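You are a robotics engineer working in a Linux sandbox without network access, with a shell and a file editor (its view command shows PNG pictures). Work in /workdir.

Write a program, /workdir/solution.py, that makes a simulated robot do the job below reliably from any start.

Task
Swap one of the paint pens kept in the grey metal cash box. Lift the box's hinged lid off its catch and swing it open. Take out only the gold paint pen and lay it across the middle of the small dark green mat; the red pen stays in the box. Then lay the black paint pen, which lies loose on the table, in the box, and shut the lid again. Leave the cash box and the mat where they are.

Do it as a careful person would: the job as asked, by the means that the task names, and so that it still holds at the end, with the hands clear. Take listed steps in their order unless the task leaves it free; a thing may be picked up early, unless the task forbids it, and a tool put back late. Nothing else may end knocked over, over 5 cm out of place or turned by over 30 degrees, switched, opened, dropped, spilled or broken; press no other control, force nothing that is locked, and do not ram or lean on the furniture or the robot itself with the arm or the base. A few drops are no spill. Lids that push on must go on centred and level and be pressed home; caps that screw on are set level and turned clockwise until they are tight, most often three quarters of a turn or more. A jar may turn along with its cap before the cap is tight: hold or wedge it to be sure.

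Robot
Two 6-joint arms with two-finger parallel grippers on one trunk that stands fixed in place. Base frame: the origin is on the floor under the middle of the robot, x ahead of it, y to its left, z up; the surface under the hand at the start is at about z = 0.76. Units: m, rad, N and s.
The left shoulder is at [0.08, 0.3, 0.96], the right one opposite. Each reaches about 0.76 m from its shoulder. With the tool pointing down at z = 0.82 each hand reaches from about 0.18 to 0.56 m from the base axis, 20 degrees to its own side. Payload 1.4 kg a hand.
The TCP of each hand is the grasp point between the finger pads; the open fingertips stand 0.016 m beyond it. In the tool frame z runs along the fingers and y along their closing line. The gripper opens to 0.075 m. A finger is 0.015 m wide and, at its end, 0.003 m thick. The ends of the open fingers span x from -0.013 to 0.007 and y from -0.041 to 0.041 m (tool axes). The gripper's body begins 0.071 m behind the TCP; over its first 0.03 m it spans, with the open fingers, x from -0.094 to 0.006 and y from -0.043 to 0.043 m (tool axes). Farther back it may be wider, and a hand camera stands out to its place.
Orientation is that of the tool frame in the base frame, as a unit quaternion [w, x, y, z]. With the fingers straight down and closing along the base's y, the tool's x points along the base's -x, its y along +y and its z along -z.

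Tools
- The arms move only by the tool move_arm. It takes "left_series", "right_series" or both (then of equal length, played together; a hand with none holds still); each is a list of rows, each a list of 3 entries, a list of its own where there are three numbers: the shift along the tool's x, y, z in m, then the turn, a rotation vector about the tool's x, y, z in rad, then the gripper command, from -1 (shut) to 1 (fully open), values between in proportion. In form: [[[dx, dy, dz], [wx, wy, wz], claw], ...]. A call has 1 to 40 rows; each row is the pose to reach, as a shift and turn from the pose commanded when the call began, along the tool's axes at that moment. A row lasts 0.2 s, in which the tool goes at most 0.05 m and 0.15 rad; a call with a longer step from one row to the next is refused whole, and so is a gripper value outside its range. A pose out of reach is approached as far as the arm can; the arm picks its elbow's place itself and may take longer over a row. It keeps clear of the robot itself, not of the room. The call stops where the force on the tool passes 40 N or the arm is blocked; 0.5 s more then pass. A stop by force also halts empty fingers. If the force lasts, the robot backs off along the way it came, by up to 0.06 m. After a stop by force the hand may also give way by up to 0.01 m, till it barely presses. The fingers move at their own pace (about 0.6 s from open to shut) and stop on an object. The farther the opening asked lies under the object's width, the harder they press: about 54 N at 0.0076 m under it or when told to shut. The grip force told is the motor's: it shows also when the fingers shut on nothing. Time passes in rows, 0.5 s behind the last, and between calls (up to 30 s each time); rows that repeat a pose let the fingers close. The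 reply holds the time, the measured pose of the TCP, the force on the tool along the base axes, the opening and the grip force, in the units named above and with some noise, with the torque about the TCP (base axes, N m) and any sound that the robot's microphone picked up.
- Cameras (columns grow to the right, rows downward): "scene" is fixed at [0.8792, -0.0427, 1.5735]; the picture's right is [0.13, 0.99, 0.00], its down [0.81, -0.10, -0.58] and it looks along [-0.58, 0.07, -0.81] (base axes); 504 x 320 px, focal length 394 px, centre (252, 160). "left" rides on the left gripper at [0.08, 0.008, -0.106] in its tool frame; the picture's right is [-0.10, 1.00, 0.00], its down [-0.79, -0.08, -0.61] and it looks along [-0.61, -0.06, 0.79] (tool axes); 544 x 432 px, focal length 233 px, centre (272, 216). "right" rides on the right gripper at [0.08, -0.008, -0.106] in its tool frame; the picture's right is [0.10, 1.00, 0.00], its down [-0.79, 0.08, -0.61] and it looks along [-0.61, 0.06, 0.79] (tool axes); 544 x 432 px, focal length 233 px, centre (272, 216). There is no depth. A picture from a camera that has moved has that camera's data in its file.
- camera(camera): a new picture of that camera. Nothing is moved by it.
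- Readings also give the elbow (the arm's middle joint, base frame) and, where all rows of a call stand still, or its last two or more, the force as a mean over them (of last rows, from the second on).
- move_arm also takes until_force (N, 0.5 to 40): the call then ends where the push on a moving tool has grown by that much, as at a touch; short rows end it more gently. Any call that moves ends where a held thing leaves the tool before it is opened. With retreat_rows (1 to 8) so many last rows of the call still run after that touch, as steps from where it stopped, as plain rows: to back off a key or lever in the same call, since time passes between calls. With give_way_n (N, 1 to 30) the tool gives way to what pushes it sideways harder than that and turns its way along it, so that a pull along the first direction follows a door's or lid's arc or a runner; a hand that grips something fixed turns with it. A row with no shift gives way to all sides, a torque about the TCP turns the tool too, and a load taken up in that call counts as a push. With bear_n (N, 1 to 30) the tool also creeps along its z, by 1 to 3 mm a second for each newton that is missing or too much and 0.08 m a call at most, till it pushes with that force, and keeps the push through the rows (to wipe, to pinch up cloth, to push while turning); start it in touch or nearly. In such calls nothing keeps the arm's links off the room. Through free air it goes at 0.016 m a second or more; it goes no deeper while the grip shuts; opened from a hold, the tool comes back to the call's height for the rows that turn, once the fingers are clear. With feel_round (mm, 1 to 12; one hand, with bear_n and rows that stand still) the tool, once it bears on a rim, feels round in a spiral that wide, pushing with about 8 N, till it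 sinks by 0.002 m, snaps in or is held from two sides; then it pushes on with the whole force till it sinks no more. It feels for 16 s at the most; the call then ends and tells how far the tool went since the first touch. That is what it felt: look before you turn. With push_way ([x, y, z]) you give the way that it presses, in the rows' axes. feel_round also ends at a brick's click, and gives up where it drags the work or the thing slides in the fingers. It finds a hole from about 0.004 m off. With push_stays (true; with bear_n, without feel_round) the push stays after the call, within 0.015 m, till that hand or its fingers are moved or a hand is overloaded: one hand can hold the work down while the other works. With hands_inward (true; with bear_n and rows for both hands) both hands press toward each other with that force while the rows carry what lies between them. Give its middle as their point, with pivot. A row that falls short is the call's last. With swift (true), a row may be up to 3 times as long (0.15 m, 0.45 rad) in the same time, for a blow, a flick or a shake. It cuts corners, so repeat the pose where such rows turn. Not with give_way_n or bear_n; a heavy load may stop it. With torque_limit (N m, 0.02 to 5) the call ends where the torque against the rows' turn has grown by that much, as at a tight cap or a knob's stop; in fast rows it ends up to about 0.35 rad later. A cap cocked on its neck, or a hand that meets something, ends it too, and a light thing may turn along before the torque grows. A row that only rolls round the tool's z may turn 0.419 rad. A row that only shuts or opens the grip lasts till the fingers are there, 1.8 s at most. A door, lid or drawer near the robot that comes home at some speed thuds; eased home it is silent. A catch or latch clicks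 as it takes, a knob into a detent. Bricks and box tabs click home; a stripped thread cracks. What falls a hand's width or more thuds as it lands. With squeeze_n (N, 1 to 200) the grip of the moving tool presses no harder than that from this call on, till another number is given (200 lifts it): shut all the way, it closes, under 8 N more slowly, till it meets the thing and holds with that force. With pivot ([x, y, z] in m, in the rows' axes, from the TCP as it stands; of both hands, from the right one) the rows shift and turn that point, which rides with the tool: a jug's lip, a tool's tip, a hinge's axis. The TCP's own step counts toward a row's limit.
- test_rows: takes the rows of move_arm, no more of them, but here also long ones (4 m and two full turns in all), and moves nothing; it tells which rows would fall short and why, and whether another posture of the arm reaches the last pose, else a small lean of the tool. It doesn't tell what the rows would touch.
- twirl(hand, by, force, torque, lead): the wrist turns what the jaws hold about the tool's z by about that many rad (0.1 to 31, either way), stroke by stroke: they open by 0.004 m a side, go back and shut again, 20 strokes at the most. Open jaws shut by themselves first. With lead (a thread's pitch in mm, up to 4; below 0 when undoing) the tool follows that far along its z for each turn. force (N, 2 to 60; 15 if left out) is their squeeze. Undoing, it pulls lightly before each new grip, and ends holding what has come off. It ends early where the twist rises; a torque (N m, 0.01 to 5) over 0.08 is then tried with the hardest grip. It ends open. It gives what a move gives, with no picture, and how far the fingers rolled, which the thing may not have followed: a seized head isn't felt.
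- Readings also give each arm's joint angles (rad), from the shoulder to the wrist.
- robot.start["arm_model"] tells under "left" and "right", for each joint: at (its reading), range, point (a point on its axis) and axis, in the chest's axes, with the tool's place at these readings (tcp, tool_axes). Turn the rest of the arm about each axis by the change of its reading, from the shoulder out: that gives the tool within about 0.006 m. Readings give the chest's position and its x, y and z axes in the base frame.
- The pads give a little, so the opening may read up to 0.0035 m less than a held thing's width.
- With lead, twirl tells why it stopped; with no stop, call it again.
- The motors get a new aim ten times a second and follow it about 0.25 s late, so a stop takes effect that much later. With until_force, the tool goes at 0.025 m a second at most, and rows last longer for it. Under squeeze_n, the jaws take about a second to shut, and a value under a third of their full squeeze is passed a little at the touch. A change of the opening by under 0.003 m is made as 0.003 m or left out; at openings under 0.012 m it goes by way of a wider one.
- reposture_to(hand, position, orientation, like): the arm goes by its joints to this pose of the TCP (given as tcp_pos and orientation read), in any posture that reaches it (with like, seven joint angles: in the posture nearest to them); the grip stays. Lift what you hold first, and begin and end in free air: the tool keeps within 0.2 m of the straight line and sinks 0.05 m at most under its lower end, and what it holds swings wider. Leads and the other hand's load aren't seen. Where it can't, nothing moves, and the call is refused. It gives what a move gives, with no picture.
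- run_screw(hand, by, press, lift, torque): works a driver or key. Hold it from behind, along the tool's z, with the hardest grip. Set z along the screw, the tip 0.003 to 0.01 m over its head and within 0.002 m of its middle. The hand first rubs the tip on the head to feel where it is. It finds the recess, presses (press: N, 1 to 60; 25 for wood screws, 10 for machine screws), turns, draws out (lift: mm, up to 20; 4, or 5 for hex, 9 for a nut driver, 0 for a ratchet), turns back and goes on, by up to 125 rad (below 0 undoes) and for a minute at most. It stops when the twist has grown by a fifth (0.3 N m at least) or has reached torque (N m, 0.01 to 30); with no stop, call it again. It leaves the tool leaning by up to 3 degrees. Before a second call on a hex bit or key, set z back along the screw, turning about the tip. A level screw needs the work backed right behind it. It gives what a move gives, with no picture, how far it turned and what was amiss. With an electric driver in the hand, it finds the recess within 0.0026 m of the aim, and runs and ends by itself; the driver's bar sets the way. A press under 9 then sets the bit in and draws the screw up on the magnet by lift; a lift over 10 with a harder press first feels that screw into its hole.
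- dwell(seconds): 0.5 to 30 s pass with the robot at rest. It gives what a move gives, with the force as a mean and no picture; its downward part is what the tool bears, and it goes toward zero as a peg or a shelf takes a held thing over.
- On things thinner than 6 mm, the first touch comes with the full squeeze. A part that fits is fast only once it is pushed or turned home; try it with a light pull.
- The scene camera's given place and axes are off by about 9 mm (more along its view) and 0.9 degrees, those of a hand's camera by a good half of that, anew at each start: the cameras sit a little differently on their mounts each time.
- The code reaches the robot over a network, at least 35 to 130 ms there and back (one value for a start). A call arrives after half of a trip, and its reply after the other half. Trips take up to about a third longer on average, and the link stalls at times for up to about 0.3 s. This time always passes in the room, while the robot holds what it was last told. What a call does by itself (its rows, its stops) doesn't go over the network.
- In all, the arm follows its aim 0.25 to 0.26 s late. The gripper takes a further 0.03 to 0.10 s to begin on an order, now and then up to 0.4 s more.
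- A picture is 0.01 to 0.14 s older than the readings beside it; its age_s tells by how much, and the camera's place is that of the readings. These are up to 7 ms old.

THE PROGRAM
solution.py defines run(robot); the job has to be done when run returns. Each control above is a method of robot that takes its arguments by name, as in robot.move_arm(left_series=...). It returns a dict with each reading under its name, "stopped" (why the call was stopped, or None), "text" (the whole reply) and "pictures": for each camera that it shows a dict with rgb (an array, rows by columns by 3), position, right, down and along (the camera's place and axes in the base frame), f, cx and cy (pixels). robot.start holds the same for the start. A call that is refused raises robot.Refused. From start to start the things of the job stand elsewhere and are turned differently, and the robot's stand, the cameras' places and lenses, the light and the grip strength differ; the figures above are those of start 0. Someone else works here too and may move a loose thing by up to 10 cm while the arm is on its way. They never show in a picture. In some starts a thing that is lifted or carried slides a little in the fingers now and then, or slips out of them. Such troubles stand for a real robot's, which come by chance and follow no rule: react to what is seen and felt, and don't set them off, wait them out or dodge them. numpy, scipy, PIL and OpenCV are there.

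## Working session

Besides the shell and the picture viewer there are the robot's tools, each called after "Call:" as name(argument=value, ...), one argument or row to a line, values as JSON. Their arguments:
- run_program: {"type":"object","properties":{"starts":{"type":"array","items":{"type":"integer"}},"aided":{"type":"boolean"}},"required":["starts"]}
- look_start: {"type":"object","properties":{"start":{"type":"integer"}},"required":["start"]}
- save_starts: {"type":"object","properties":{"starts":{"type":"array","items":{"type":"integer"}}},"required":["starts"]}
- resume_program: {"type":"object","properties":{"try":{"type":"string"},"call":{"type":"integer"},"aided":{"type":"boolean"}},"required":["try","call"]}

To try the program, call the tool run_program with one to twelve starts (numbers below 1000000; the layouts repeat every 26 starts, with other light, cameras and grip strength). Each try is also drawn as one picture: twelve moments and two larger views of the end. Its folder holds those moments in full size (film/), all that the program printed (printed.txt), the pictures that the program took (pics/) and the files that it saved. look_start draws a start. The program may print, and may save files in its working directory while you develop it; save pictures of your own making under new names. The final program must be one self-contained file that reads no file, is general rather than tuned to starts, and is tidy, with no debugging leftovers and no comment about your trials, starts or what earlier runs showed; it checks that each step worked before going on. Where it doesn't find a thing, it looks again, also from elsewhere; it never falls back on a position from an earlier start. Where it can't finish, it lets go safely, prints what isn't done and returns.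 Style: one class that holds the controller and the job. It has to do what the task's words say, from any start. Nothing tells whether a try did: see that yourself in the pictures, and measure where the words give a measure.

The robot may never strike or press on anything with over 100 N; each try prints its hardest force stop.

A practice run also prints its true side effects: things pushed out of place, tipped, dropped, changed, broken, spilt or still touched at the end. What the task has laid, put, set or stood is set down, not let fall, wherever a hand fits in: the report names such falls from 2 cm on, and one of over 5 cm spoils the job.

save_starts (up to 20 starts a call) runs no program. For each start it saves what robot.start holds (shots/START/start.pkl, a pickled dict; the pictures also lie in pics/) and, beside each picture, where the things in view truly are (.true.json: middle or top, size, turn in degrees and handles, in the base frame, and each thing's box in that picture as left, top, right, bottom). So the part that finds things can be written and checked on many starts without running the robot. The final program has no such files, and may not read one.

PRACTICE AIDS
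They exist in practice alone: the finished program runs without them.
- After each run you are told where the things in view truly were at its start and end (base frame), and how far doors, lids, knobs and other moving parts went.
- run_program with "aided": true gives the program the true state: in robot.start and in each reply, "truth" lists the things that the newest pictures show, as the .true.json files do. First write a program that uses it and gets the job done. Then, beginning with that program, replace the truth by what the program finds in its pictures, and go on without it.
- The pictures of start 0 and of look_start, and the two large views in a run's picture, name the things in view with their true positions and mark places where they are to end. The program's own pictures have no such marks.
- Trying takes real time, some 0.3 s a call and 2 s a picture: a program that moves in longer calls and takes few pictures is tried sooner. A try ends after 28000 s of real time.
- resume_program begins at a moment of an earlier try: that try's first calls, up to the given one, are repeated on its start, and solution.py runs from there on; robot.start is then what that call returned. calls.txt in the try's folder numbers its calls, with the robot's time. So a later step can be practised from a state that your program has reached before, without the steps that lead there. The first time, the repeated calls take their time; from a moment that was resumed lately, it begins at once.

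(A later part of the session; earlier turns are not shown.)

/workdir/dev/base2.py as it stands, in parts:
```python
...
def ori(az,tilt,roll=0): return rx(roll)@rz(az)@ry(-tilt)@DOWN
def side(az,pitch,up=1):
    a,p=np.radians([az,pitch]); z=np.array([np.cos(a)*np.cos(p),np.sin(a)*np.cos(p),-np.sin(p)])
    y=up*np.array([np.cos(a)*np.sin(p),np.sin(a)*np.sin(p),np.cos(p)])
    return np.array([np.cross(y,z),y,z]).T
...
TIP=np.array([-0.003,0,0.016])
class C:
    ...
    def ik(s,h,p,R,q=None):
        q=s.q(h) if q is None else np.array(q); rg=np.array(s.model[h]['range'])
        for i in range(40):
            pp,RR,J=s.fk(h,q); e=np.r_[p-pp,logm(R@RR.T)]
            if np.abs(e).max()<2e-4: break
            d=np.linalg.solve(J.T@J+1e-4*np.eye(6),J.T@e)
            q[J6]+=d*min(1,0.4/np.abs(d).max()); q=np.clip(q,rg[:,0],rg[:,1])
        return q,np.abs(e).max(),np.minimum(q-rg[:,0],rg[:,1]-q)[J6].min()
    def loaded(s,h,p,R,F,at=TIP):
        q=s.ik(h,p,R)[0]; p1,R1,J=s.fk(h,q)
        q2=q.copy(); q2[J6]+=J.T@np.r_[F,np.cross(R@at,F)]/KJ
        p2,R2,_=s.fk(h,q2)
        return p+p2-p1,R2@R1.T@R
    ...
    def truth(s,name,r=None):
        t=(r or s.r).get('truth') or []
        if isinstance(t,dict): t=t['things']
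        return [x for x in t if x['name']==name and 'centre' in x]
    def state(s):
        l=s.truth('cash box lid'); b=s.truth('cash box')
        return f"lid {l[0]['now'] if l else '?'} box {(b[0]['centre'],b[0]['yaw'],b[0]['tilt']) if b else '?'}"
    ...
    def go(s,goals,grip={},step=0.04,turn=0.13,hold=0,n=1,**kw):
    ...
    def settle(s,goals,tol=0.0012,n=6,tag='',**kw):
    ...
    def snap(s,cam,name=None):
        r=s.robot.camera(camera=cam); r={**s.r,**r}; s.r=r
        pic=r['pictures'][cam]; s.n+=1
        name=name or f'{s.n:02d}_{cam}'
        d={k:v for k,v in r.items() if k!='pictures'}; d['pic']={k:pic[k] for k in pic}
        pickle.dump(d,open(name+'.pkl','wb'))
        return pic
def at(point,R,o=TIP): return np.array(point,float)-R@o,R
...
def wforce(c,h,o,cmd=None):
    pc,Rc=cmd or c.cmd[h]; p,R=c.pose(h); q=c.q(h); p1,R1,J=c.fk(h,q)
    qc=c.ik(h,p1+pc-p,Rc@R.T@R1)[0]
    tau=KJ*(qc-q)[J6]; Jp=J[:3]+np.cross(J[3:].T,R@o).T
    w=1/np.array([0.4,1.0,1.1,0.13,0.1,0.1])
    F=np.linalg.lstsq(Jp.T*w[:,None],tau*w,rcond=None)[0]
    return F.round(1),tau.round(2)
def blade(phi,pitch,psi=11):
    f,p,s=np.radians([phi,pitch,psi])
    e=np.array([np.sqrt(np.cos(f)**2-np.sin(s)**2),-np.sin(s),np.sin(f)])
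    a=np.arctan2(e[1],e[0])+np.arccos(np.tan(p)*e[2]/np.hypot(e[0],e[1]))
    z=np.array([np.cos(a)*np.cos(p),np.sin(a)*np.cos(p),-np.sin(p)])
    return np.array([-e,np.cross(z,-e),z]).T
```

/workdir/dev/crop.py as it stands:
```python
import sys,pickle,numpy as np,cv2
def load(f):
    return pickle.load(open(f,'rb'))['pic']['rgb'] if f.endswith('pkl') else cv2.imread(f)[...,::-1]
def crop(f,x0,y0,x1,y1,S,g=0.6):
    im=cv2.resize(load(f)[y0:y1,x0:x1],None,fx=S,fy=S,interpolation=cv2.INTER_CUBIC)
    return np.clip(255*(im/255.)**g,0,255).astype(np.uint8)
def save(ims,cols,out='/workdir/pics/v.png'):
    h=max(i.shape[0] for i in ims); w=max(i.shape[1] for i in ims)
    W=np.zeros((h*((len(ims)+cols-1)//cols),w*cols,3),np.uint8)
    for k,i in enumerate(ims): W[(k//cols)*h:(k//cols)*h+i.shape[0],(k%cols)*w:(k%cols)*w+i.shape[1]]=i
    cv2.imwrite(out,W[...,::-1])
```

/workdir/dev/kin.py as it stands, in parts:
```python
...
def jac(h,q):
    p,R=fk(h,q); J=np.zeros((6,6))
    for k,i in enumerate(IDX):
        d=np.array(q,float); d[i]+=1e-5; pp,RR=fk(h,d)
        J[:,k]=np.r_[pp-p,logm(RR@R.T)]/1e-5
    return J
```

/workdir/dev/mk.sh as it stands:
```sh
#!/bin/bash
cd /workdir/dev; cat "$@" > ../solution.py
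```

View /workdir/start0/pics/000_scene.png

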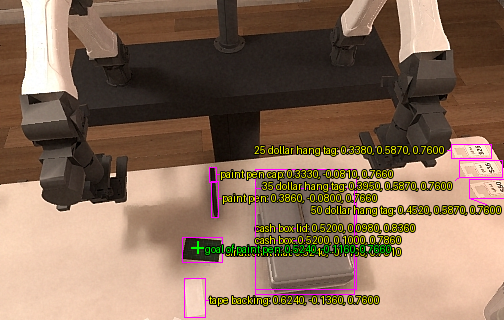

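```bash
cd /workdir/dev; cat > r5.py <<'E'
from kin import *
from base2 import blade,ori,TIP
B=[(0.47,0.05),(0.47,0.15),(0.52,0.15),(0.57,0.05)]
K=np.array([80,80,80,10,10,10.])
for az,tilt in [(-90,40),(-90,50),(-90,60),(90,-40),(90,-55)]:
 for xb,yb in B:
    R=ori(az,tilt); p=np.array([xb,yb+0.084,0.80])-R@TIP
    best=None
    for q0 in ([0.2,0.8,0,1.9,0.5,0.8,0.8],[0.2,0.8,0,1.9,0.5,2.3,-0.8],[0,.5,0,1.6,1,1.57,0]):
        q,e,m=ik('left',p,R,q0)
        if best is None or e<best[1]: best=(q,e,m)
    q,e,m=best; J=jac('left',q); F=np.array([0,-22,-8.]); dq=J.T@np.r_[F,np.cross(R@TIP,F)]/K; d=J@dq
    cam=p+R@[0.095,0.008,-0.122]
    print(az,tilt,xb,yb,np.degrees(q).round(0),round(e,3),round(m,2),'cam',(cam-[xb,yb,0]).round(3),'lag',np.linalg.norm(d[:3]).round(3),np.linalg.norm(d[3:]).round(2),np.degrees(dq).round(0))
LOW=np.array([0.004,-0.0375,0.016])
for xb,yb in B:
    q=[0.2,0.8,0,1.9,-0.5,0.5,0.8]
    for phi,pt in [(0,10),(15,12),(35,17),(55,22)]:
        R=blade(phi,pt,9)
        p=np.array([xb-0.01,yb-0.084,0.808])-R@LOW
        q,e,m=ik('right',p,R,q)
        cam=p+R@[0.095,-0.008,-0.122]
        J=jac('right',q); F=np.array([0,22,2.]); dq=J.T@np.r_[F,np.cross(R@LOW,F)]/K; d=J@dq
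        print(xb,yb,phi,pt,'az',np.degrees(np.arctan2(R[1,2],R[0,2])).round(0),np.degrees(q).round(0),round(e,3),round(m,2),'cam',(cam-[xb,yb,0]).round(3),'lag',np.linalg.norm(d[:3]).round(3),np.linalg.norm(d[3:]).round(2),np.degrees(dq).round(0))
E
python r5.py
```

```text
-90 40 0.47 0.05 [ 11.  39.   0.  94.  37.  51. -76.] 0.0 0.74 cam [0.008 0.248 0.843] lag 0.094 0.33 [  6.   2.   0.  -4. -16.   0.]
-90 40 0.47 0.15 [ -3.  41.   0.  92.  50.  50. -94.] 0.0 0.43 cam [0.008 0.248 0.843] lag 0.096 0.32 [  6.   2.   2.   1. -17.   0.]
-90 40 0.52 0.15 [ -2.  51.   0.  72.  59.  50. -93.] 0.0 0.43 cam [0.008 0.248 0.843] lag 0.108 0.33 [  7.   3.   2.   1. -17.   0.]
-90 40 0.57 0.05 [  9.  64.   0.  48.  60.  51. -78.] 0.0 0.48 cam [0.008 0.248 0.843] lag 0.12 0.34 [  8.   3.   1.  -4. -17.   0.]
-90 50 0.47 0.05 [  7.  41.   0.  97.  34.  41. -79.] 0.0 0.67 cam [0.008 0.253 0.814] lag 0.082 0.27 [  6.   2.   1.  -2. -13.   0.]
-90 50 0.47 0.15 [  -7.   44.    0.   90.   54.   40. -100.] 0.0 0.31 cam [0.008 0.253 0.814] lag 0.085 0.27 [  6.   2.   2.   2. -13.   0.]
-90 50 0.52 0.15 [ -6.  55.   0.  70.  62.  40. -99.] 0.0 0.33 cam [0.008 0.253 0.814] lag 0.096 0.28 [  7.   3.   2.   2. -13.   0.]
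-90 50 0.57 0.05 [  6.  64.   0.  52.  57.  40. -81.] 0.0 0.54 cam [0.008 0.253 0.814] lag 0.108 0.29 [  8.   3.   1.  -2. -13.   0.]
-90 60 0.47 0.05 [  4.  43.   0.  98.  32.  30. -82.] 0.0 0.49 cam [0.008 0.253 0.784] lag 0.072 0.22 [  6.   2.   1.  -1. -10.   0.]
-90 60 0.47 0.15 [ -10.   50.    0.   85.   61.   31. -109.] 0.0 0.15 cam [0.008 0.253 0.784] lag 0.072 0.2 [ 6.  3.  2.  2. -9.  0.]
-90 60 0.52 0.15 [  -9.   60.    0.   65.   70.   31. -107.] 0.0 0.19 cam [0.008 0.253 0.784] lag 0.084 0.21 [ 7.  3.  2.  2. -9.  0.]
-90 60 0.57 0.05 [  3.  66.   0.  54.  55.  30. -84.] 0.0 0.49 cam [0.008 0.253 0.784] lag 0.098 0.24 [  8.   3.   1.  -1. -10.   0.]
90 -40 0.47 0.05 [ 2. 46.  0. 96. 36. 50. 93.] 0.0 0.43 cam [-0.008  0.098  0.969] lag 0.065 0.18 [ 6.  2.  1. -1. -7. -0.]
90 -40 0.47 0.15 [-11.  50.   0.  88.  51.  51.  75.] 0.0 0.64 cam [-0.008  0.098  0.969] lag 0.069 0.2 [ 6.  3.  2.  3. -7. -0.]
90 -40 0.52 0.15 [-10.  60.   0.  68.  60.  51.  77.] 0.0 0.49 cam [-0.008  0.098  0.969] lag 0.08 0.21 [ 7.  3.  2.  2. -7. -0.]
90 -40 0.57 0.05 [ 2. 69.  0. 51. 59. 50. 93.] 0.0 0.44 cam [-0.008  0.098  0.969] lag 0.091 0.2 [ 8.  3.  1. -0. -7. -0.]
90 -55 0.47 0.05 [-1. 53.  0. 95. 34. 35. 88.] 0.0 0.52 cam [-0.008  0.141  0.959] lag 0.058 0.13 [ 6.  2.  1.  0. -1. -0.]
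90 -55 0.47 0.15 [-15.  60.   0.  81.  59.  38.  66.] 0.0 0.51 cam [-0.008  0.141  0.959] lag 0.06 0.15 [ 6.  3.  2.  1. -1. -0.]
90 -55 0.52 0.15 [-13.  70.   0.  60.  68.  37.  68.] 0.0 0.34 cam [-0.008  0.141  0.959] lag 0.071 0.16 [ 7.  3.  2.  1. -1. -0.]
90 -55 0.57 0.05 [-1. 74.  0. 49. 57. 35. 89.] 0.0 0.51 cam [-0.008  0.141  0.959] lag 0.085 0.16 [ 8.  3.  1.  0. -1. -0.]
0.47 0.05 0 10 az 81.0 [ 12.  52.   0. 109. -45.  23.  65.] 0.0 0.37 cam [-0.12  -0.199  0.861] lag 0.057 0.16 [ 6. -1. -1. -4. -2.  2.]
0.47 0.05 15 12 az 77.0 [ 13.  47.   0. 116. -46.  28.  51.] 0.0 0.46 cam [-0.132 -0.194  0.841] lag 0.064 0.22 [ 6. -1. -2. -5. -6.  3.]
0.47 0.05 35 17 az 67.0 [ 18.  38.   0. 127. -50.  44.  35.] 0.0 0.66 cam [-0.149 -0.178  0.819] lag 0.088 0.33 [  6.  -1.  -2.  -7. -12.   4.]
0.47 0.05 55 22 az 39.0 [ 33.  31.   0. 137. -56.  85.  26.] 0.0 0.56 cam [-0.172 -0.127  0.798] lag 0.147 0.54 [  6.  -2.  -4. -13. -19.   5.]
0.47 0.15 0 10 az 81.0 [ 24.  57.   0. 101. -50.  34.  75.] 0.0 0.56 cam [-0.12  -0.199  0.861] lag 0.07 0.18 [ 6. -2. -2. -6. -1.  2.]
0.47 0.15 15 12 az 77.0 [ 26.  52.   0. 107. -50.  40.  60.] 0.0 0.66 cam [-0.132 -0.194  0.841] lag 0.081 0.24 [ 6. -2. -3. -8. -4.  3.]
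0.47 0.15 35 17 az 67.0 [ 31.  43.   0. 116. -49.  57.  42.] 0.0 0.68 cam [-0.149 -0.178  0.819] lag 0.112 0.38 [  6.  -2.  -3. -11. -10.   4.]
0.47 0.15 55 22 az 39.0 [ 45.  38.   0. 120. -47.  96.  30.] 0.0 0.72 cam [-0.172 -0.127  0.798] lag 0.174 0.59 [  6.  -2.  -5. -16. -18.   5.]
0.52 0.15 0 10 az 81.0 [ 22.  64.   0.  85. -39.  32.  74.] 0.0 0.53 cam [-0.12  -0.199  0.861] lag 0.08 0.18 [ 7. -2. -2. -6. -1.  2.]
0.52 0.15 15 12 az 77.0 [ 23.  58.   0.  92. -40.  38.  59.] 0.0 0.62 cam [-0.132 -0.194  0.841] lag 0.089 0.25 [ 7. -2. -2. -7. -4.  3.]
0.52 0.15 35 17 az 67.0 [ 28.  49.   0. 103. -41.  54.  40.] 0.0 0.82 cam [-0.149 -0.178  0.819] lag 0.118 0.37 [  7.  -2.  -3. -10. -10.   4.]
0.52 0.15 55 22 az 39.0 [ 41.  43.   0. 110. -41.  92.  29.] 0.0 0.81 cam [-0.172 -0.127  0.798] lag 0.176 0.58 [  7.  -2.  -4. -15. -18.   5.]
0.57 0.05 0 10 az 81.0 [ 10.  67.   0.  74. -22.  21.  63.] 0.0 0.33 cam [-0.12  -0.199  0.861] lag 0.082 0.19 [ 8. -1. -1. -3. -3.  2.]
0.57 0.05 15 12 az 77.0 [ 11.  60.   0.  83. -25.  26.  49.] 0.0 0.42 cam [-0.132 -0.194  0.841] lag 0.089 0.24 [ 8. -1. -1. -4. -6.  3.]
0.57 0.05 35 17 az 67.0 [ 14.  50.   0.  99. -32.  41.  32.] 0.0 0.68 cam [-0.149 -0.178  0.819] lag 0.109 0.35 [  8.  -1.  -2.  -6. -12.   4.]
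0.57 0.05 55 22 az 39.0 [ 26.  42.   0. 114. -43.  78.  23.] 0.0 0.79 cam [-0.172 -0.127  0.798] lag 0.158 0.53 [  8.  -2.  -3. -11. -20.   5.]
```

```bash
cd /workdir; cat runs/027_start10/printed.txt | cut -c1-200; cat runs/027_start0/printed.txt | cut -c1-200; cat runs/027_start10/calls.txt | head -30
```

```text
touch R [-0.0084 -0.0851  0.8093] [-0.3  0.9 -0.3] L [-0.012  0.084  0.8  ] 0.0 lid -0.0 box ([0.47, 0.05, 0.786], 0.0, 0)
up R [-0.0099 -0.0851  0.8136] [0.1 1.2 3.8] L [-0.012  0.084  0.8  ] -0.0 lid -0.0 box ([0.47, 0.05, 0.786], 0.0, 0)
up R [-0.0094 -0.0852  0.818 ] [0.3 1.  4.2] L [-0.011  0.085  0.801] 0.0 lid 0.0 box ([0.47, 0.05, 0.786], 0.0, 0)
N10 R [-0.0105 -0.0836  0.8181] [0.2 9.6 3.7] L [-0.015  0.083  0.799] 0.0 lid 0.0 box ([0.47, 0.05, 0.787], 0.0, 0)
N20 R [-0.0092 -0.0808  0.8207] [-1.  17.7  2.2] L [-0.019  0.08   0.798] 1.0 lid 0.0 box ([0.468, 0.051, 0.788], 4.0, 1)
p10 R [-0.0088 -0.0822  0.819 ] [-0.  19.1  3.3] L [-0.021  0.078  0.797] 9.0 lid 0.2 box ([0.467, 0.049, 0.787], 4.0, 0)
p16 R [-0.0075 -0.082   0.8181] [-0.1 18.8  4.3] L [-0.022  0.078  0.797] 16.0 lid 0.7 box ([0.468, 0.049, 0.787], 5.0, 0)
p22 R [-0.0063 -0.0814  0.8193] [-0.6 18.1  4.3] L [-0.022  0.078  0.797] 23.0 lid 1.2 box ([0.469, 0.049, 0.787], 5.0, 0)
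p28 R [-0.0029 -0.0804  0.8236] [-1.5 17.1  4.1] L [-0.023  0.077  0.797] 30.0 lid 1.7 box ([0.47, 0.049, 0.789], 7.0, 2)
p34 R [ 0.001  -0.0776  0.8343] [-2.3 16.1  2.9] L [-0.027  0.075  0.796] 38.0 lid 7.6 box ([0.472, 0.05, 0.786], 9.0, 0)
p40 R [-0.0257 -0.0333  0.8712] [-3.7 -0.4  1.6] L [-0.046  0.045  0.81 ] 48.0 lid 34.5 box ([0.484, 0.026, 0.786], 17.0, 0)
p46 R [-0.0336 -0.0357  0.8688] [1.1 8.2 0.3] L [-0.048  0.043  0.815] 50.0 lid 34.3 box ([0.479, 0.02, 0.786], 13.0, 0)
N12 R [-0.0286 -0.0423  0.8617] [1.1 1.  0.2] L [-0.037  0.052  0.812] 50.0 lid 31.7 box ([0.479, 0.021, 0.786], 13.0, 0)
N6 R [-0.0219 -0.0556  0.8465] [ 0.9 -1.6  1.8] L [-0.025  0.067  0.805] 49.0 lid 25.7 box ([0.48, 0.02, 0.786], 13.0, 0)
N3 R [-0.0116 -0.0691  0.8403] [ 0.7 -0.2  1.4] L [-0.019  0.075  0.802] 48.0 lid 21.2 box ([0.48, 0.02, 0.786], 13.0, 0)
N2 R [-0.0096 -0.0726  0.8375] [ 0.4 -0.5  1.9] L [-0.018  0.077  0.801] 48.0 lid 19.6 box ([0.48, 0.02, 0.786], 13.0, 0)
lift R [-0.0085 -0.0662  0.8511] [1.4 2.5 1.2] L [-0.018  0.077  0.801] 48.0 lid 24.0 box ([0.48, 0.02, 0.786], 13.0, 0)
lift R [-0.0078 -0.0586  0.8665] [1.3 2.1 0.8] L [-0.018  0.077  0.801] 49.0 lid 29.7 box ([0.48, 0.02, 0.786], 13.0, 0)
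lift R [-0.0071 -0.0489  0.8833] [0.4 0.6 1.7] L [-0.017  0.077  0.801] 49.0 lid 36.0 box ([0.48, 0.02, 0.786], 13.0, 0)
lift R [-0.0071 -0.0393  0.9003] [0.3 0.5 1.6] L [-0.017  0.077  0.801] 49.0 lid 42.7 box ([0.48, 0.02, 0.786], 13.0, 0)
touch R [-0.0111 -0.0825  0.8089] [ 0.   0.7 -0.4] L [-0.012  0.083  0.798] 0.0 lid -0.0 box ([0.52, 0.1, 0.786], 0.0, 0)
up R [-0.01   -0.0811  0.8216] [-0.   0.6  2.3] L [-0.012  0.083  0.798] 1.0 lid -0.0 box ([0.52, 0.1, 0.786], 0.0, 0)
up R [-0.0097 -0.0815  0.8219] [0.1 0.3 3.3] L [-0.012  0.084  0.799] 1.0 lid 0.0 box ([0.52, 0.1, 0.786], 0.0, 0)
N10 R [-0.0122 -0.0747  0.8219] [-0.4  7.5  2.7] L [-0.018  0.079  0.794] 1.0 lid 0.0 box ([0.52, 0.098, 0.786], 0.0, 0)
N20 R [-0.0105 -0.0719  0.8234] [-1.  16.   3.3] L [-0.022  0.075  0.794] 1.0 lid 0.0 box ([0.519, 0.098, 0.787], 3.0, 0)
p10 R [-0.0098 -0.0732  0.8273] [-0.4 17.4  3.6] L [-0.023  0.073  0.794] 10.0 lid 0.3 box ([0.518, 0.097, 0.789], 4.0, 2)
p16 R [-0.0092 -0.0736  0.8265] [-0.6 17.4  3.5] L [-0.023  0.073  0.794] 17.0 lid 0.8 box ([0.519, 0.096, 0.788], 5.0, 1)
p22 R [-0.0058 -0.0731  0.8275] [-1.1 16.9  3.3] L [-0.024  0.072  0.794] 23.0 lid 1.3 box ([0.52, 0.097, 0.788], 7.0, 1)
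p28 R [ 0.0012 -0.0721  0.8371] [-2.3 15.9  2.9] L [-0.029  0.069  0.793] 31.0 lid 1.7 box ([0.522, 0.096, 0.792], 11.0, 4)
p34 R [ 0.     -0.0554  0.8728] [-2.8 12.2  0.2] L [-0.035  0.059  0.797] 42.0 lid 22.0 box ([0.529, 0.09, 0.786], 16.0, 0)
p40 R [-0.0413 -0.0228  0.8806] [ 0.3  5.4 -0.3] L [-0.046  0.032  0.812] 45.0 lid 37.4 box ([0.533, 0.063, 0.786], 13.0, 0)
p46 R [-0.0462 -0.0192  0.8858] [ 2.   8.  -0.3] L [-0.046  0.032  0.812] 49.0 lid 40.6 box ([0.528, 0.058, 0.786], 9.0, 0)
N12 R [-0.0389 -0.0291  0.8767] [ 2.6  2.3 -0.7] L [-0.038  0.041  0.81 ] 49.0 lid 37.2 box ([0.53, 0.06, 0.786], 9.0, 0)
N6 R [-0.0251 -0.0477  0.8609] [2.5 0.9 0.2] L [-0.026  0.061  0.802] 49.0 lid 29.2 box ([0.534, 0.062, 0.787], 9.0, 0)
N3 R [-0.018  -0.0575  0.8516] [ 1.5 -0.8  1.4] L [-0.022  0.07   0.798] 48.0 lid 25.0 box ([0.535, 0.062, 0.787], 10.0, 0)
N2 R [-0.0101 -0.0647  0.8506] [1.3 0.3 1. ] L [-0.018  0.074  0.799] 48.0 lid 23.2 box ([0.535, 0.062, 0.786], 10.0, 0)
lift R [-0.0103 -0.0566  0.8655] [1.3 2.1 1.2] L [-0.018  0.074  0.799] 48.0 lid 28.0 box ([0.536, 0.062, 0.786], 10.0, 0)
lift R [-0.0097 -0.0473  0.8841] [1.4 2.2 0.9] L [-0.018  0.074  0.799] 48.0 lid 34.8 box ([0.536, 0.062, 0.786], 10.0, 0)
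lift R [-0.0085 -0.0371  0.9034] [0.5 1.1 1. ] L [-0.018  0.074  0.799] 49.0 lid 41.9 box ([0.536, 0.062, 0.786], 10.0, 0)
lift R [-0.0072 -0.0261  0.9238] [0.4 0.7 1.5] L [-0.018  0.074  0.799] 49.0 lid 49.9 box ([0.536, 0.062, 0.786], 10.0, 0)
1 2.4 s move_arm
2 4.4 s move_arm
3 4.5 s camera
4 5.2 s move_arm
5 6.1 s move_arm
6 6.8 s move_arm
7 7.6 s move_arm
8 8.3 s move_arm
9 9.1 s move_arm
10 9.8 s move_arm
11 10.8 s move_arm
12 12.0 s move_arm
13 12.8 s move_arm
14 14.0 s move_arm
15 15.1 s move_arm
16 16.5 s move_arm
17 17.5 s move_arm
18 18.4 s move_arm
19 19.4 s move_arm
20 20.4 s move_arm
21 21.3 s move_arm
22 22.3 s move_arm
23 22.3 s camera
24 22.4 s camera
25 23.5 s move_arm
26 24.5 s move_arm
27 25.3 s move_arm
28 26.2 s move_arm
29 27.4 s move_arm
30 28.3 s move_arm
```

```bash
cd /workdir/dev; ls ../runs/027_start10 ../runs/027_start10/film; python -c "
from crop import *
ims=[crop('../runs/027_start10/02_right.pkl',0,0,544,432,1.5),crop('../runs/027_start10/04_right.pkl',0,0,544,432,1.5),crop('../runs/027_start10/03_scene.pkl',100,120,372,320,3),crop('../runs/027_start10/05_scene.pkl',100,120,372,320,3)]
save(ims,2)"
```

```text
../runs/027_start10:
01_scene.pkl
02_right.pkl
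03_scene.pkl
04_right.pkl
05_scene.pkl
calls.txt
film
film.png
log.pkl
pics
printed.txt
solution.py

../runs/027_start10/film:
00_0s.png
01_4s.png
02_4s.png
03_10s.png
04_15s.png
05_20s.png
06_20s.png
07_22s.png
08_28s.png
09_30s.png
10_30s.png
11_30s.png
```

View /workdir/pics/v.png

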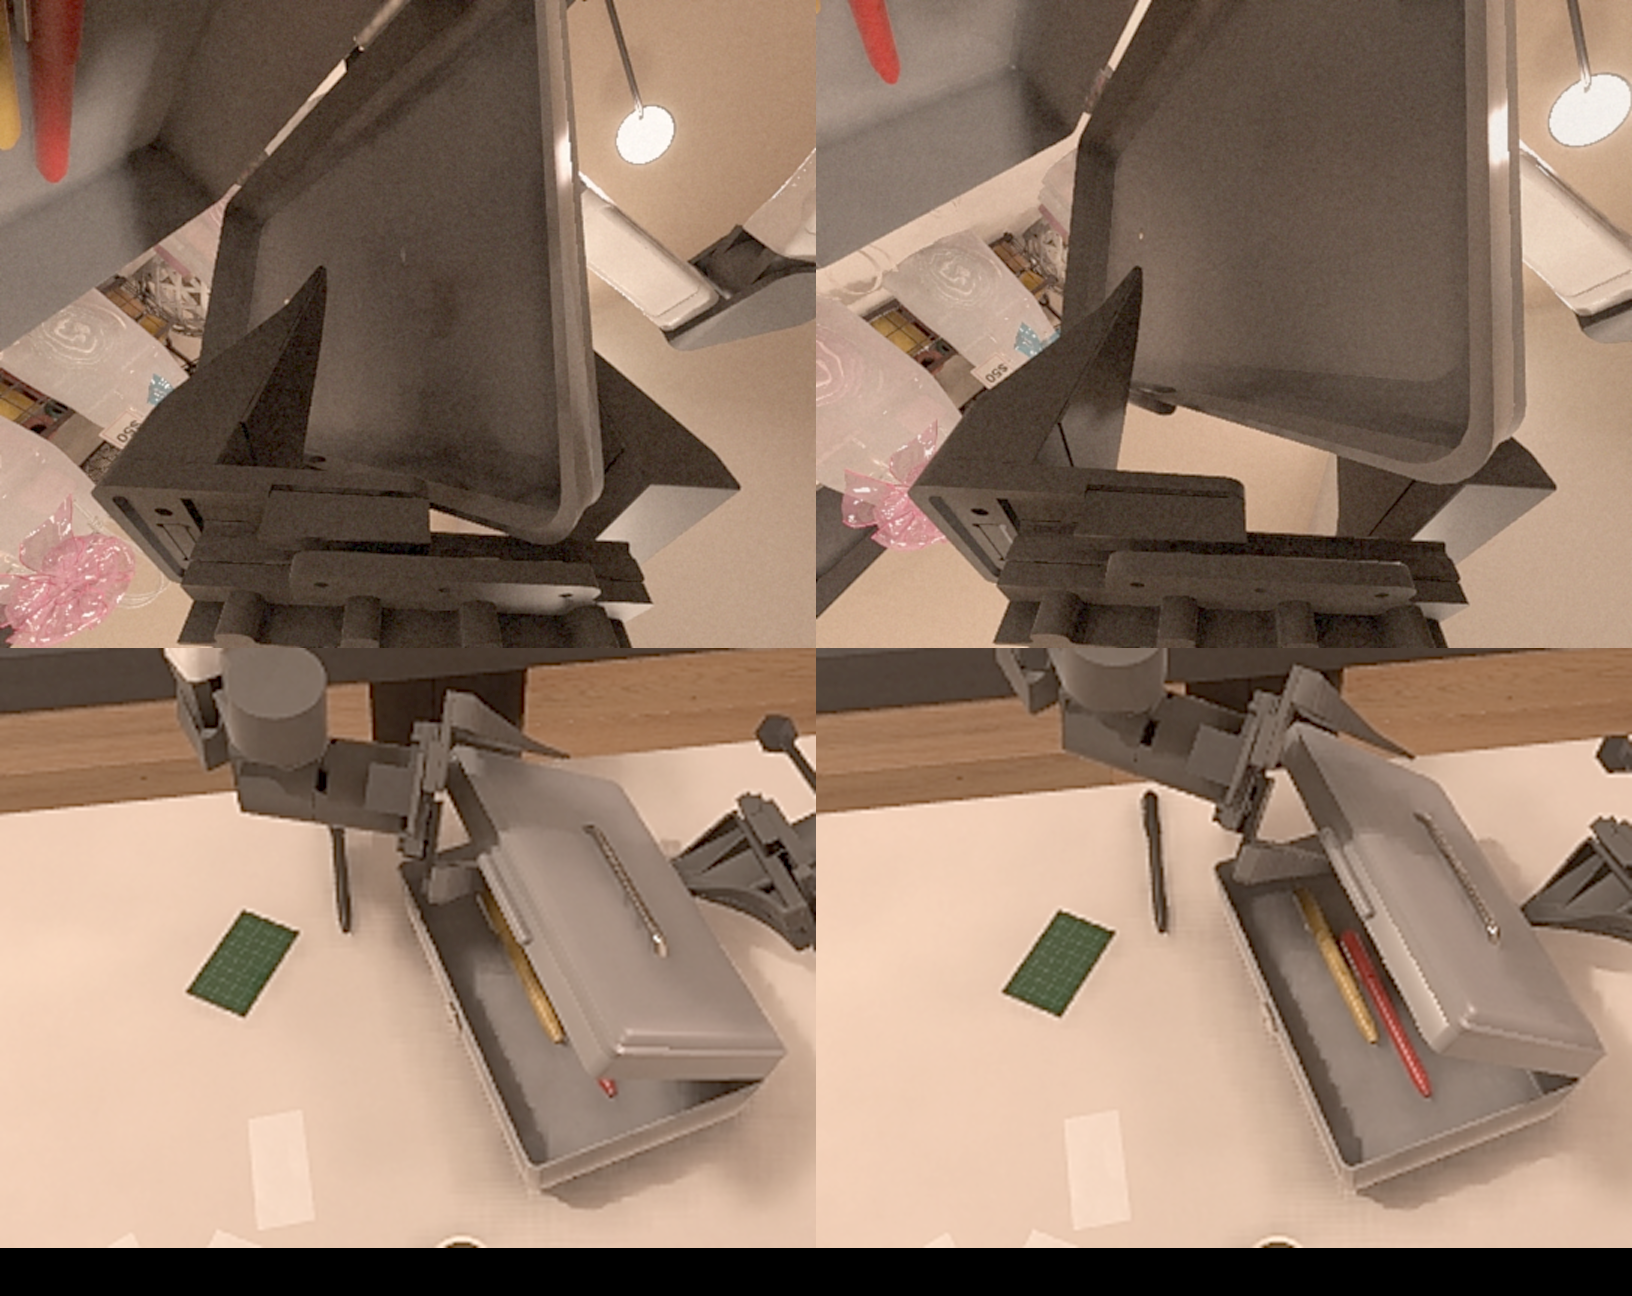

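```bash
cd /workdir/dev; cat > e20.py <<'E'
LOW=np.array([0.004,-0.0375,0.016])
def run(robot):
    c=C(robot)
    b=np.array(c.truth('cash box')[0]['centre']); xb,yb=b[:2]; x0=xb-0.008
    RL=ori(90,-50); PSI=9; PH0=14
    RB=lambda phi: blade(phi,8+phi/8,PSI)
    R0=RB(PH0)
    c.go({'right':([0.42,-0.27,0.92],side(60,50)),'left':at([x0,yb+0.17,0.90],ori(60,-20))})
    c.go({'right':at([x0,yb-0.13,0.82],R0,LOW),'left':at([x0,yb+0.12,0.81],RL)})
    c.snap('scene')
    c.settle({'right':at([x0,yb-0.10,0.803],R0,LOW),'left':at([x0,yb+0.097,0.803],RL)},n=3)
    c.settle({'right':at([x0,yb-0.088,0.803],R0,LOW),'left':at([x0,yb+0.088,0.803],RL)},n=3)
    pl=c.pt('left'); pr=c.pt('right',LOW)
    def pose(N,Fz,phi,z,dy=0):
        return c.loaded('right',*at([x0,pr[1]+dy,z],RB(phi),LOW),[0,N,Fz],LOW),c.loaded('left',*at([x0,pl[1],0.803],RL),[0,-N,-0.3*N])
    def push(N,Fz,phi,z,tag,dy=0,**kw):
        r,l=pose(N,Fz,phi,z,dy)
        c.go({'right':r,'left':l},step=0.012,turn=0.06,**kw)
        print(tag,'R',(c.pt('right',LOW)-[xb,yb,0]).round(4),wforce(c,'right',LOW)[0],'L',(c.pt('left')-[xb,yb,0]).round(3),wforce(c,'left',TIP)[0],np.degrees(np.arcsin(-c.pose('right')[1][2,0])).round(0),c.state())
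    push(2.5,0,PH0,0.803,'touch')
    push(2.5,4.5,PH0,0.810,'up')
    push(2,5,PH0,0.811,'up')
    pl=c.pt('left'); pr=c.pt('right',LOW)
    for N in(10,20): push(N,2.5,PH0,pr[2],f'N{N}')
    for p in range(22,54,6):
        push(20,2.5,p,pr[2],f'p{p}')
        if c.truth('cash box lid')[0]['now']>2.0: break
    c.snap('right'); c.snap('scene')
    for N in(12,6,3,2): push(N,2.5,p,pr[2],f'N{N}')
    for k in range(3):
        pr=c.pt('right',LOW); push(2,4.5,p,pr[2],'lift')
    c.snap('scene')
E
./mk.sh base2.py e20.py
```

```text
(no output)
```

Call:
run_program(
  starts=[10,0],
  aided=true,
)

```text
start 10: the program ran to its end; ended at 27 s after 30 calls; force stops 0; side effects: cash box is still touched; cash box lid is still touched; picture: runs/028_start10/film.png
truly, at the start (base frame, m): cash box lid middle [0.47, 0.048, 0.836], turned to -0.0 degrees (shut 0.0, open 105.0); small craft mat middle [0.414, -0.207, 0.761], turned -32.0 degrees; paint pen middle [0.336, -0.13, 0.766], turned -90.0 degrees; paint pen cap middle [0.283, -0.131, 0.766], turned -90.0 degrees; tape backing middle [0.574, -0.186, 0.76], its own corners [[0.61, -0.166, 0.76], [0.536, -0.17, 0.76], [0.538, -0.206, 0.76], [0.613, -0.202, 0.76]], 100% lying open; tape backing middle [0.627, -0.293, 0.76], its own corners [[0.63, -0.266, 0.76], [0.603, -0.28, 0.76], [0.624, -0.319, 0.76], [0.651, -0.305, 0.76]], 100% lying open; 50 dollar hang tag middle [0.402, 0.537, 0.76], turned -177.0 degrees; 35 dollar hang tag middle [0.345, 0.537, 0.76], turned 180.0 degrees; cash box middle [0.47, 0.05, 0.786], turned 0.0 degrees; packed bath pouf middle [0.646, 0.467, 0.815], turned -86.0 degrees; fern gift bow middle [0.653, 0.441, 0.986], turned -88.0 degrees; fern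 gift bag middle [0.686, 0.451, 0.861]; bottle cap middle [0.694, 0.484, 0.914], turned -83.0 degrees; shower gel bottle middle [0.694, 0.484, 0.837], turned -83.0 degrees; cellophane sleeve middle [0.724, -0.212, 0.76], its own corners [[0.84, -0.197, 0.76], [0.672, -0.108, 0.76], [0.608, -0.227, 0.76], [0.776, -0.316, 0.76]], 100% lying open; tape roll middle [0.661, -0.08, 0.769], turned -90.0 degrees
truly, at the end (base frame, m): cash box lid middle [0.468, 0.045, 0.836], turned to 0.0 degrees (shut 0.0, open 105.0); small craft mat middle [0.414, -0.207, 0.761], turned -32.0 degrees; paint pen middle [0.336, -0.13, 0.766], turned -90.0 degrees; cash box middle [0.468, 0.047, 0.786], turned -3.0 degrees; tape backing middle [0.574, -0.186, 0.76], its own corners [[0.61, -0.166, 0.76], [0.536, -0.17, 0.76], [0.538, -0.206, 0.76], [0.613, -0.202, 0.76]], 100% lying open; tape roll middle [0.661, -0.08, 0.769], turned -90.0 degrees; 25 dollar price card middle [0.7, -0.023, 0.761], its own corners [[0.693, 0.027, 0.76], [0.66, -0.055, 0.76], [0.707, -0.074, 0.76], [0.741, 0.008, 0.76]], 100% lying open; 35 dollar price card middle [0.705, -0.028, 0.762], its own corners [[0.693, 0.021, 0.761], [0.669, -0.064, 0.761], [0.718, -0.078, 0.76], [0.742, 0.007, 0.761]], 100% lying open; 50 dollar price card middle [0.71, -0.034, 0.762], its own corners [[0.694, 0.015, 0.762], [0.676, -0.072, 0.761], [0.726, -0.082, 0.76], [0.744, 0.005, 0.761]], 100% lying open; leaflet middle [0.726, -0.196, 0.761], its own corners [[0.816, -0.177, 0.76], [0.678, -0.118, 0.76], [0.637, -0.215, 0.76], [0.774, -0.274, 0.76]], 100% lying open; curling ribbon coil middle [0.776, 0.007, 0.779]; leaflet middle [0.728, -0.2, 0.762], its own corners [[0.819, -0.189, 0.761], [0.687, -0.118, 0.761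], [0.637, -0.211, 0.761], [0.769, -0.282, 0.761]], 100% lying open; cellophane sleeve middle [0.724, -0.212, 0.76], its own corners [[0.84, -0.197, 0.76], [0.672, -0.108, 0.76], [0.608, -0.227, 0.76], [0.776, -0.316, 0.76]], 100% lying open; packed bath pouf middle [0.646, 0.467, 0.815], turned -86.0 degrees; fern gift bag middle [0.686, 0.451, 0.861]; fern gift bow middle [0.653, 0.441, 0.986], turned -88.0 degrees
truly, parts that move: cash box lid turns from 0 (shut) to 105 (open) degrees: -0 at the start, -0 to 0.1 on the way, 0 at the end
 [0.  2.4 0. ] L [-0.008  0.088  0.802] [-0.  -2.5 -0.5] 14.0 lid -0.0 box ([0.47, 0.046, 0.786], -1.0, 0)
up R [-0.0087 -0.0876  0.8065] [-0.   2.3  3.9] L [-0.008  0.088  0.802] [-0.  -2.5 -0.5] 14.0 lid -0.0 box ([0.47, 0.046, 0.786], -1.0, 0)
up R [-0.0081 -0.088   0.8103] [0.2 2.4 3.7] L [-0.008  0.088  0.802] [-0.1 -2.2 -0.5] 14.0 lid -0.0 box ([0.47, 0.046, 0.786], -1.0, 0)
N10 R [-0.0094 -0.0861  0.8103] [0.2 9.5 2.1] L [-0.009  0.087  0.803] [-0.3 -9.  -2.5] 14.0 lid -0.0 box ([0.47, 0.046, 0.786], -1.0, 0)
N20 R [-0.0124 -0.0833  0.8106] [-0.1 18.1  2.3] L [-0.007  0.085  0.802] [ -1.4 -17.7  -4.8] 14.0 lid -0.0 box ([0.47, 0.047, 0.786], -3.0, 0)
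p22 R [-0.0128 -0.083   0.8113] [ 0.7 19.2  2. ] L [-0.007  0.085  0.802] [ -1.4 -17.8  -4.9] 21.0 lid -0.0 box ([0.47, 0.047, 0.786], -3.0, 0)
p28 R [-0.0128 -0.0826  0.8114] [ 0.8 19.5  1.8] L [-0.007  0.085  0.802] [ -1.4 -17.7  -4.8] 27.0 lid -0.0 box ([0.47, 0.047, 0.786], -3.0, 0)
p34 R [-0.0131 -0.0823  0.8113] [ 1.  19.6  2.1] L [-0.007  0.085  0.802] [ -1.4 -17.7  -4.8] 33.0 lid 0.1 box ([0.47, 0.047, 0.786], -3.0, 0)
p40 R [-0.0133 -0.0816  0.8099] [ 1.3 19.9  2.4] L [-0.007  0.085  0.802] [ -1.5 -17.7  -4.7] 38.0 lid 0.1 box ([0.47, 0.047, 0.786], -3.0, 0)
p46 R [-0.0147 -0.0806  0.8088] [ 0.9 19.2  2.3] L [-0.007  0.085  0.801] [ -1.1 -17.8  -4.8] 44.0 lid 0.1 box ([0.469, 0.047, 0.786], -3.0, 0)
p52 R [-0.0155 -0.0792  0.8072] [ 2.1 20.2  1.7] L [-0.007  0.085  0.801] [ -1.4 -17.7  -4.8] 50.0 lid 0.0 box ([0.468, 0.047, 0.786], -3.0, 0)
N12 R [-0.0151 -0.082   0.8059] [ 1.7 12.   2. ] L [-0.006  0.086  0.801] [ -1.2 -10.3  -2.5] 50.0 lid 0.0 box ([0.467, 0.047, 0.786], -3.0, 0)
N6 R [-0.0138 -0.0833  0.8055] [1.3 5.8 2.3] L [-0.006  0.088  0.801] [-0.4 -5.2 -1.2] 50.0 lid 0.0 box ([0.467, 0.047, 0.786], -3.0, 0)
N3 R [-0.0133 -0.0843  0.805 ] [0.8 2.4 2.8] L [-0.006  0.088  0.802] [-0.6 -2.3 -0.3] 50.0 lid 0.0 box ([0.467, 0.047, 0.786], -3.0, 0)
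N2 R [-0.013  -0.0847  0.805 ] [1.1 1.7 2.5] L [-0.007  0.088  0.802] [-0.5 -1.5 -0.1] 51.0 lid 0.0 box ([0.467, 0.047, 0.786], -3.0, 0)
lift R [-0.0116 -0.0839  0.8058] [3.4 4.8 2.4] L [-0.007  0.088  0.802] [-0.2 -1.7 -0.1] 51.0 lid 0.0 box ([0.468, 0.047, 0.786], -3.0, 0)
lift R [-0.0115 -0.0839  0.8055] [3.4 5.  2.3] L [-0.007  0.089  0.802] [-0.3 -1.7 -0.1] 51.0 lid 0.0 box ([0.468, 0.047, 0.786], -3.0, 0)
lift R [-0.0114 -0.0839  0.8056] [3.5 5.1 2.3] L [-0.007  0.089  0.802] [-0.3 -1.7 -0.1] 51.0 lid 0.0 box ([0.468, 0.047, 0.786], -3.0, 0)

start 0: the program ran to its end; ended at 33 s after 32 calls; force stops 0; side effects: cash box was pushed out of place; pen/cap is still touched; cash box is still touched; cash box lid is still touched; picture: runs/028_start0/film.png
truly, at the start (base frame, m): cash box lid middle [0.52, 0.098, 0.836], turned to -0.0 degrees (shut 0.0, open 105.0); small craft mat middle [0.524, -0.116, 0.761], turned 78.0 degrees; paint pen middle [0.386, -0.08, 0.766], turned -90.0 degrees; paint pen cap middle [0.333, -0.081, 0.766], turned -90.0 degrees; cash box middle [0.52, 0.1, 0.786], turned 0.0 degrees; paint pen middle [0.536, 0.1, 0.77], turned -90.0 degrees; tape backing middle [0.624, -0.136, 0.76], its own corners [[0.66, -0.116, 0.76], [0.586, -0.12, 0.76], [0.588, -0.156, 0.76], [0.663, -0.152, 0.76]], 100% lying open; tape backing middle [0.677, -0.243, 0.76], its own corners [[0.68, -0.216, 0.76], [0.653, -0.23, 0.76], [0.674, -0.269, 0.76], [0.701, -0.255, 0.76]], 100% lying open; 35 dollar hang tag middle [0.395, 0.587, 0.76], turned 180.0 degrees; 50 dollar hang tag middle [0.452, 0.587, 0.76], turned -177.0 degrees; 25 dollar hang tag middle [0.338, 0.587, 0.76], turned 177.0 degrees; ribbon offcut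 middle [0.69, -0.367, 0.762]; paper scrap middle [0.683, -0.502, 0.761], its own corners [[0.729, -0.466, 0.76], [0.624, -0.5, 0.76], [0.636, -0.538, 0.76], [0.741, -0.504, 0.76]], 100% lying open; packed bath pouf middle [0.696, 0.517, 0.815], turned -86.0 degrees; fern gift bow middle [0.703, 0.491, 0.986], turned -88.0 degrees; body mist bottle middle [0.75, 0.459, 0.855], turned -85.0 degrees
truly, at the end (base frame, m): cash box lid middle [0.483, 0.136, 0.836], turned to -0.0 degrees (shut 0.0, open 105.0); small craft mat middle [0.524, -0.116, 0.761], turned 78.0 degrees; paint pen middle [0.39, -0.059, 0.766], turned -93.0 degrees; cash box middle [0.483, 0.138, 0.786], turned -12.0 degrees; tape backing middle [0.624, -0.136, 0.76], its own corners [[0.66, -0.116, 0.76], [0.586, -0.12, 0.76], [0.588, -0.156, 0.76], [0.663, -0.152, 0.76]], 100% lying open; 25 dollar price card middle [0.75, 0.027, 0.761], its own corners [[0.743, 0.077, 0.76], [0.71, -0.005, 0.76], [0.757, -0.024, 0.76], [0.791, 0.058, 0.76]], 100% lying open; 35 dollar price card middle [0.755, 0.022, 0.762], its own corners [[0.743, 0.071, 0.761], [0.719, -0.014, 0.761], [0.768, -0.028, 0.76], [0.792, 0.057, 0.761]], 100% lying open; 50 dollar price card middle [0.76, 0.016, 0.762], its own corners [[0.744, 0.065, 0.762], [0.726, -0.022, 0.761], [0.776, -0.032, 0.76], [0.794, 0.055, 0.761]], 100% lying open; 50 dollar hang tag middle [0.452, 0.587, 0.76], turned -177.0 degrees; 35 dollar hang tag middle [0.395, 0.587, 0.76], turned 180.0 degrees; packed bath pouf middle [0.696, 0.517, 0.815], turned -86.0 degrees; body mist bottle middle [0.75, 0.459, 0.855], turned -85.0 degrees; 25 dollar hang tag middle [0.338, 0.587, 0.76], turned 177.0 degrees; fern gift bag middle [0.736, 0.501, 0.861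]; tape backing middle [0.677, -0.243, 0.76], its own corners [[0.68, -0.216, 0.76], [0.653, -0.23, 0.76], [0.674, -0.269, 0.76], [0.701, -0.255, 0.76]], 100% lying open; curling ribbon coil middle [0.826, 0.057, 0.779]
truly, parts that move: cash box lid turns from 0 (shut) to 105 (open) degrees: -0 at the start, -0 to -0 on the way, -0 at the end
083, 0.786], -4.0, 0)
up R [-0.0543 -0.0894  0.7757] [13.5 11.9 18.2] L [-0.074  0.098  0.785] [ 20.6 -11.1  -3.7] 17.0 lid -0.0 box ([0.508, 0.082, 0.786], -5.0, 0)
up R [-0.0549 -0.0898  0.7758] [13.7 11.5 18.6] L [-0.074  0.098  0.785] [ 20.7 -10.7  -3.5] 17.0 lid -0.0 box ([0.508, 0.082, 0.786], -5.0, 0)
N10 R [-0.0554 -0.0876  0.7735] [13.5 15.8 16.1] L [-0.082  0.098  0.784] [ 20.2 -12.8  -3.7] 20.0 lid -0.0 box ([0.507, 0.082, 0.786], -5.0, 0)
N20 R [-0.067  -0.0781  0.7742] [12.8 22.5 15.4] L [-0.09   0.094  0.781] [ 17.5 -20.9  -5. ] 20.0 lid -0.0 box ([0.494, 0.091, 0.786], -2.0, 0)
p22 R [-0.0863 -0.0777  0.7739] [14.4 25.1 12. ] L [-0.091  0.094  0.78 ] [ 17.7 -21.   -5. ] 21.0 lid -0.0 box ([0.47, 0.093, 0.786], 0.0, 0)
p28 R [-0.1    -0.0774  0.7742] [15.3 27.3  9.3] L [-0.092  0.095  0.78 ] [ 17.7 -21.   -4.7] 22.0 lid -0.0 box ([0.454, 0.094, 0.786], 0.0, 0)
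p34 R [-0.1021 -0.0757  0.7784] [13.  27.   5.5] L [-0.095  0.097  0.778] [ 17.7 -21.2  -4.2] 28.0 lid -0.0 box ([0.446, 0.095, 0.786], 1.0, 0)
p40 R [-0.1024 -0.072   0.7833] [12.  28.1  0.9] L [-0.097  0.1    0.775] [ 17.9 -21.8  -4. ] 34.0 lid -0.0 box ([0.44, 0.099, 0.786], 1.0, 0)
p46 R [-0.1018 -0.0656  0.7908] [12.2 30.7 -5.3] L [-0.098  0.105  0.773] [ 17.9 -23.5  -4.6] 41.0 lid -0.0 box ([0.435, 0.105, 0.786], 0.0, 0)
p52 R [-0.1025 -0.0552  0.7993] [ 15.   34.9 -12. ] L [-0.099  0.113  0.769] [ 17.5 -25.6  -5.3] 48.0 lid -0.0 box ([0.433, 0.115, 0.786], -2.0, 0)
N12 R [-0.097  -0.057   0.8007] [ 17.8  27.7 -14.6] L [-0.093  0.116  0.772] [ 20.7 -18.8  -3.4] 51.0 lid -0.0 box ([0.433, 0.117, 0.786], -2.0, 0)
N6 R [-0.0933 -0.058   0.8012] [ 19.7  22.1 -15.9] L [-0.08   0.118  0.776] [ 21.2 -13.5  -1.9] 52.0 lid -0.0 box ([0.434, 0.118, 0.786], -1.0, 0)
N3 R [-0.0898 -0.0604  0.8011] [ 20.8  20.2 -17. ] L [-0.07   0.118  0.781] [ 21.7 -10.9  -1.6] 52.0 lid -0.0 box ([0.435, 0.118, 0.786], -1.0, 0)
N2 R [-0.0893 -0.0612  0.8008] [ 21.2  19.5 -17.4] L [-0.068  0.118  0.78 ] [21.1 -9.7 -0.9] 52.0 lid -0.0 box ([0.436, 0.118, 0.786], -1.0, 0)
lift R [-0.0639 -0.0485  0.8108] [ 18.   18.2 -14.1] L [-0.065  0.126  0.778] [ 20.  -12.7  -2.5] 57.0 lid -0.0 box ([0.472, 0.129, 0.786], -8.0, 0)
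lift R [-0.0609 -0.0414  0.8119] [ 16.4  16.9 -12.8] L [-0.063  0.132  0.777] [ 19.3 -14.1  -2.9] 56.0 lid -0.0 box ([0.48, 0.135, 0.786], -11.0, 0)
lift R [-0.0595 -0.0376  0.8119] [ 16.9  18.2 -13.3] L [-0.061  0.135  0.775] [ 19.2 -14.9  -3.2] 56.0 lid -0.0 box ([0.483, 0.138, 0.786], -12.0, 0)
```

```bash
cd /workdir; head -12 runs/028_start0/printed.txt | cut -c1-330; echo; head -4 runs/028_start10/printed.txt | cut -c1-300; cd dev; python -c "
from crop import *
ims=[crop('../runs/028_start0/01_scene.pkl',100,100,504,320,2),crop('../runs/028_start10/03_scene.pkl',100,100,504,320,2),crop('../runs/028_start10/02_right.pkl',50,60,454,280,2)]
save(ims,2)"
```

```text
    ['left hand out of reach, approached as far as the arm can: row 6 (row 6: joint 4 at its end (1 is at the shoulder); short by 0.004 m and 0.035 rad)']
touch R [-0.0463 -0.0913  0.7732] [11.3 11.8 13.4] L [-0.074  0.098  0.785] [ 20.5 -11.1  -3.6] 17.0 lid -0.0 box ([0.512, 0.083, 0.786], -4.0, 0)
up R [-0.0543 -0.0894  0.7757] [13.5 11.9 18.2] L [-0.074  0.098  0.785] [ 20.6 -11.1  -3.7] 17.0 lid -0.0 box ([0.508, 0.082, 0.786], -5.0, 0)
up R [-0.0549 -0.0898  0.7758] [13.7 11.5 18.6] L [-0.074  0.098  0.785] [ 20.7 -10.7  -3.5] 17.0 lid -0.0 box ([0.508, 0.082, 0.786], -5.0, 0)
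N10 R [-0.0554 -0.0876  0.7735] [13.5 15.8 16.1] L [-0.082  0.098  0.784] [ 20.2 -12.8  -3.7] 20.0 lid -0.0 box ([0.507, 0.082, 0.786], -5.0, 0)
N20 R [-0.067  -0.0781  0.7742] [12.8 22.5 15.4] L [-0.09   0.094  0.781] [ 17.5 -20.9  -5. ] 20.0 lid -0.0 box ([0.494, 0.091, 0.786], -2.0, 0)
p22 R [-0.0863 -0.0777  0.7739] [14.4 25.1 12. ] L [-0.091  0.094  0.78 ] [ 17.7 -21.   -5. ] 21.0 lid -0.0 box ([0.47, 0.093, 0.786], 0.0, 0)
p28 R [-0.1    -0.0774  0.7742] [15.3 27.3  9.3] L [-0.092  0.095  0.78 ] [ 17.7 -21.   -4.7] 22.0 lid -0.0 box ([0.454, 0.094, 0.786], 0.0, 0)
p34 R [-0.1021 -0.0757  0.7784] [13.  27.   5.5] L [-0.095  0.097  0.778] [ 17.7 -21.2  -4.2] 28.0 lid -0.0 box ([0.446, 0.095, 0.786], 1.0, 0)
p40 R [-0.1024 -0.072   0.7833] [12.  28.1  0.9] L [-0.097  0.1    0.775] [ 17.9 -21.8  -4. ] 34.0 lid -0.0 box ([0.44, 0.099, 0.786], 1.0, 0)
p46 R [-0.1018 -0.0656  0.7908] [12.2 30.7 -5.3] L [-0.098  0.105  0.773] [ 17.9 -23.5  -4.6] 41.0 lid -0.0 box ([0.435, 0.105, 0.786], 0.0, 0)
p52 R [-0.1025 -0.0552  0.7993] [ 15.   34.9 -12. ] L [-0.099  0.113  0.769] [ 17.5 -25.6  -5.3] 48.0 lid -0.0 box ([0.433, 0.115, 0.786], -2.0, 0)

touch R [-0.008  -0.0878  0.8031] [0.  2.4 0. ] L [-0.008  0.088  0.802] [-0.  -2.5 -0.5] 14.0 lid -0.0 box ([0.47, 0.046, 0.786], -1.0, 0)
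up R [-0.0087 -0.0876  0.8065] [-0.   2.3  3.9] L [-0.008  0.088  0.802] [-0.  -2.5 -0.5] 14.0 lid -0.0 box ([0.47, 0.046, 0.786], -1.0, 0)
up R [-0.0081 -0.088   0.8103] [0.2 2.4 3.7] L [-0.008  0.088  0.802] [-0.1 -2.2 -0.5] 14.0 lid -0.0 box ([0.47, 0.046, 0.786], -1.0, 0)
N10 R [-0.0094 -0.0861  0.8103] [0.2 9.5 2.1] L [-0.009  0.087  0.803] [-0.3 -9.  -2.5] 14.0 lid -0.0 box ([0.47, 0.046, 0.786], -1.0, 0)
```

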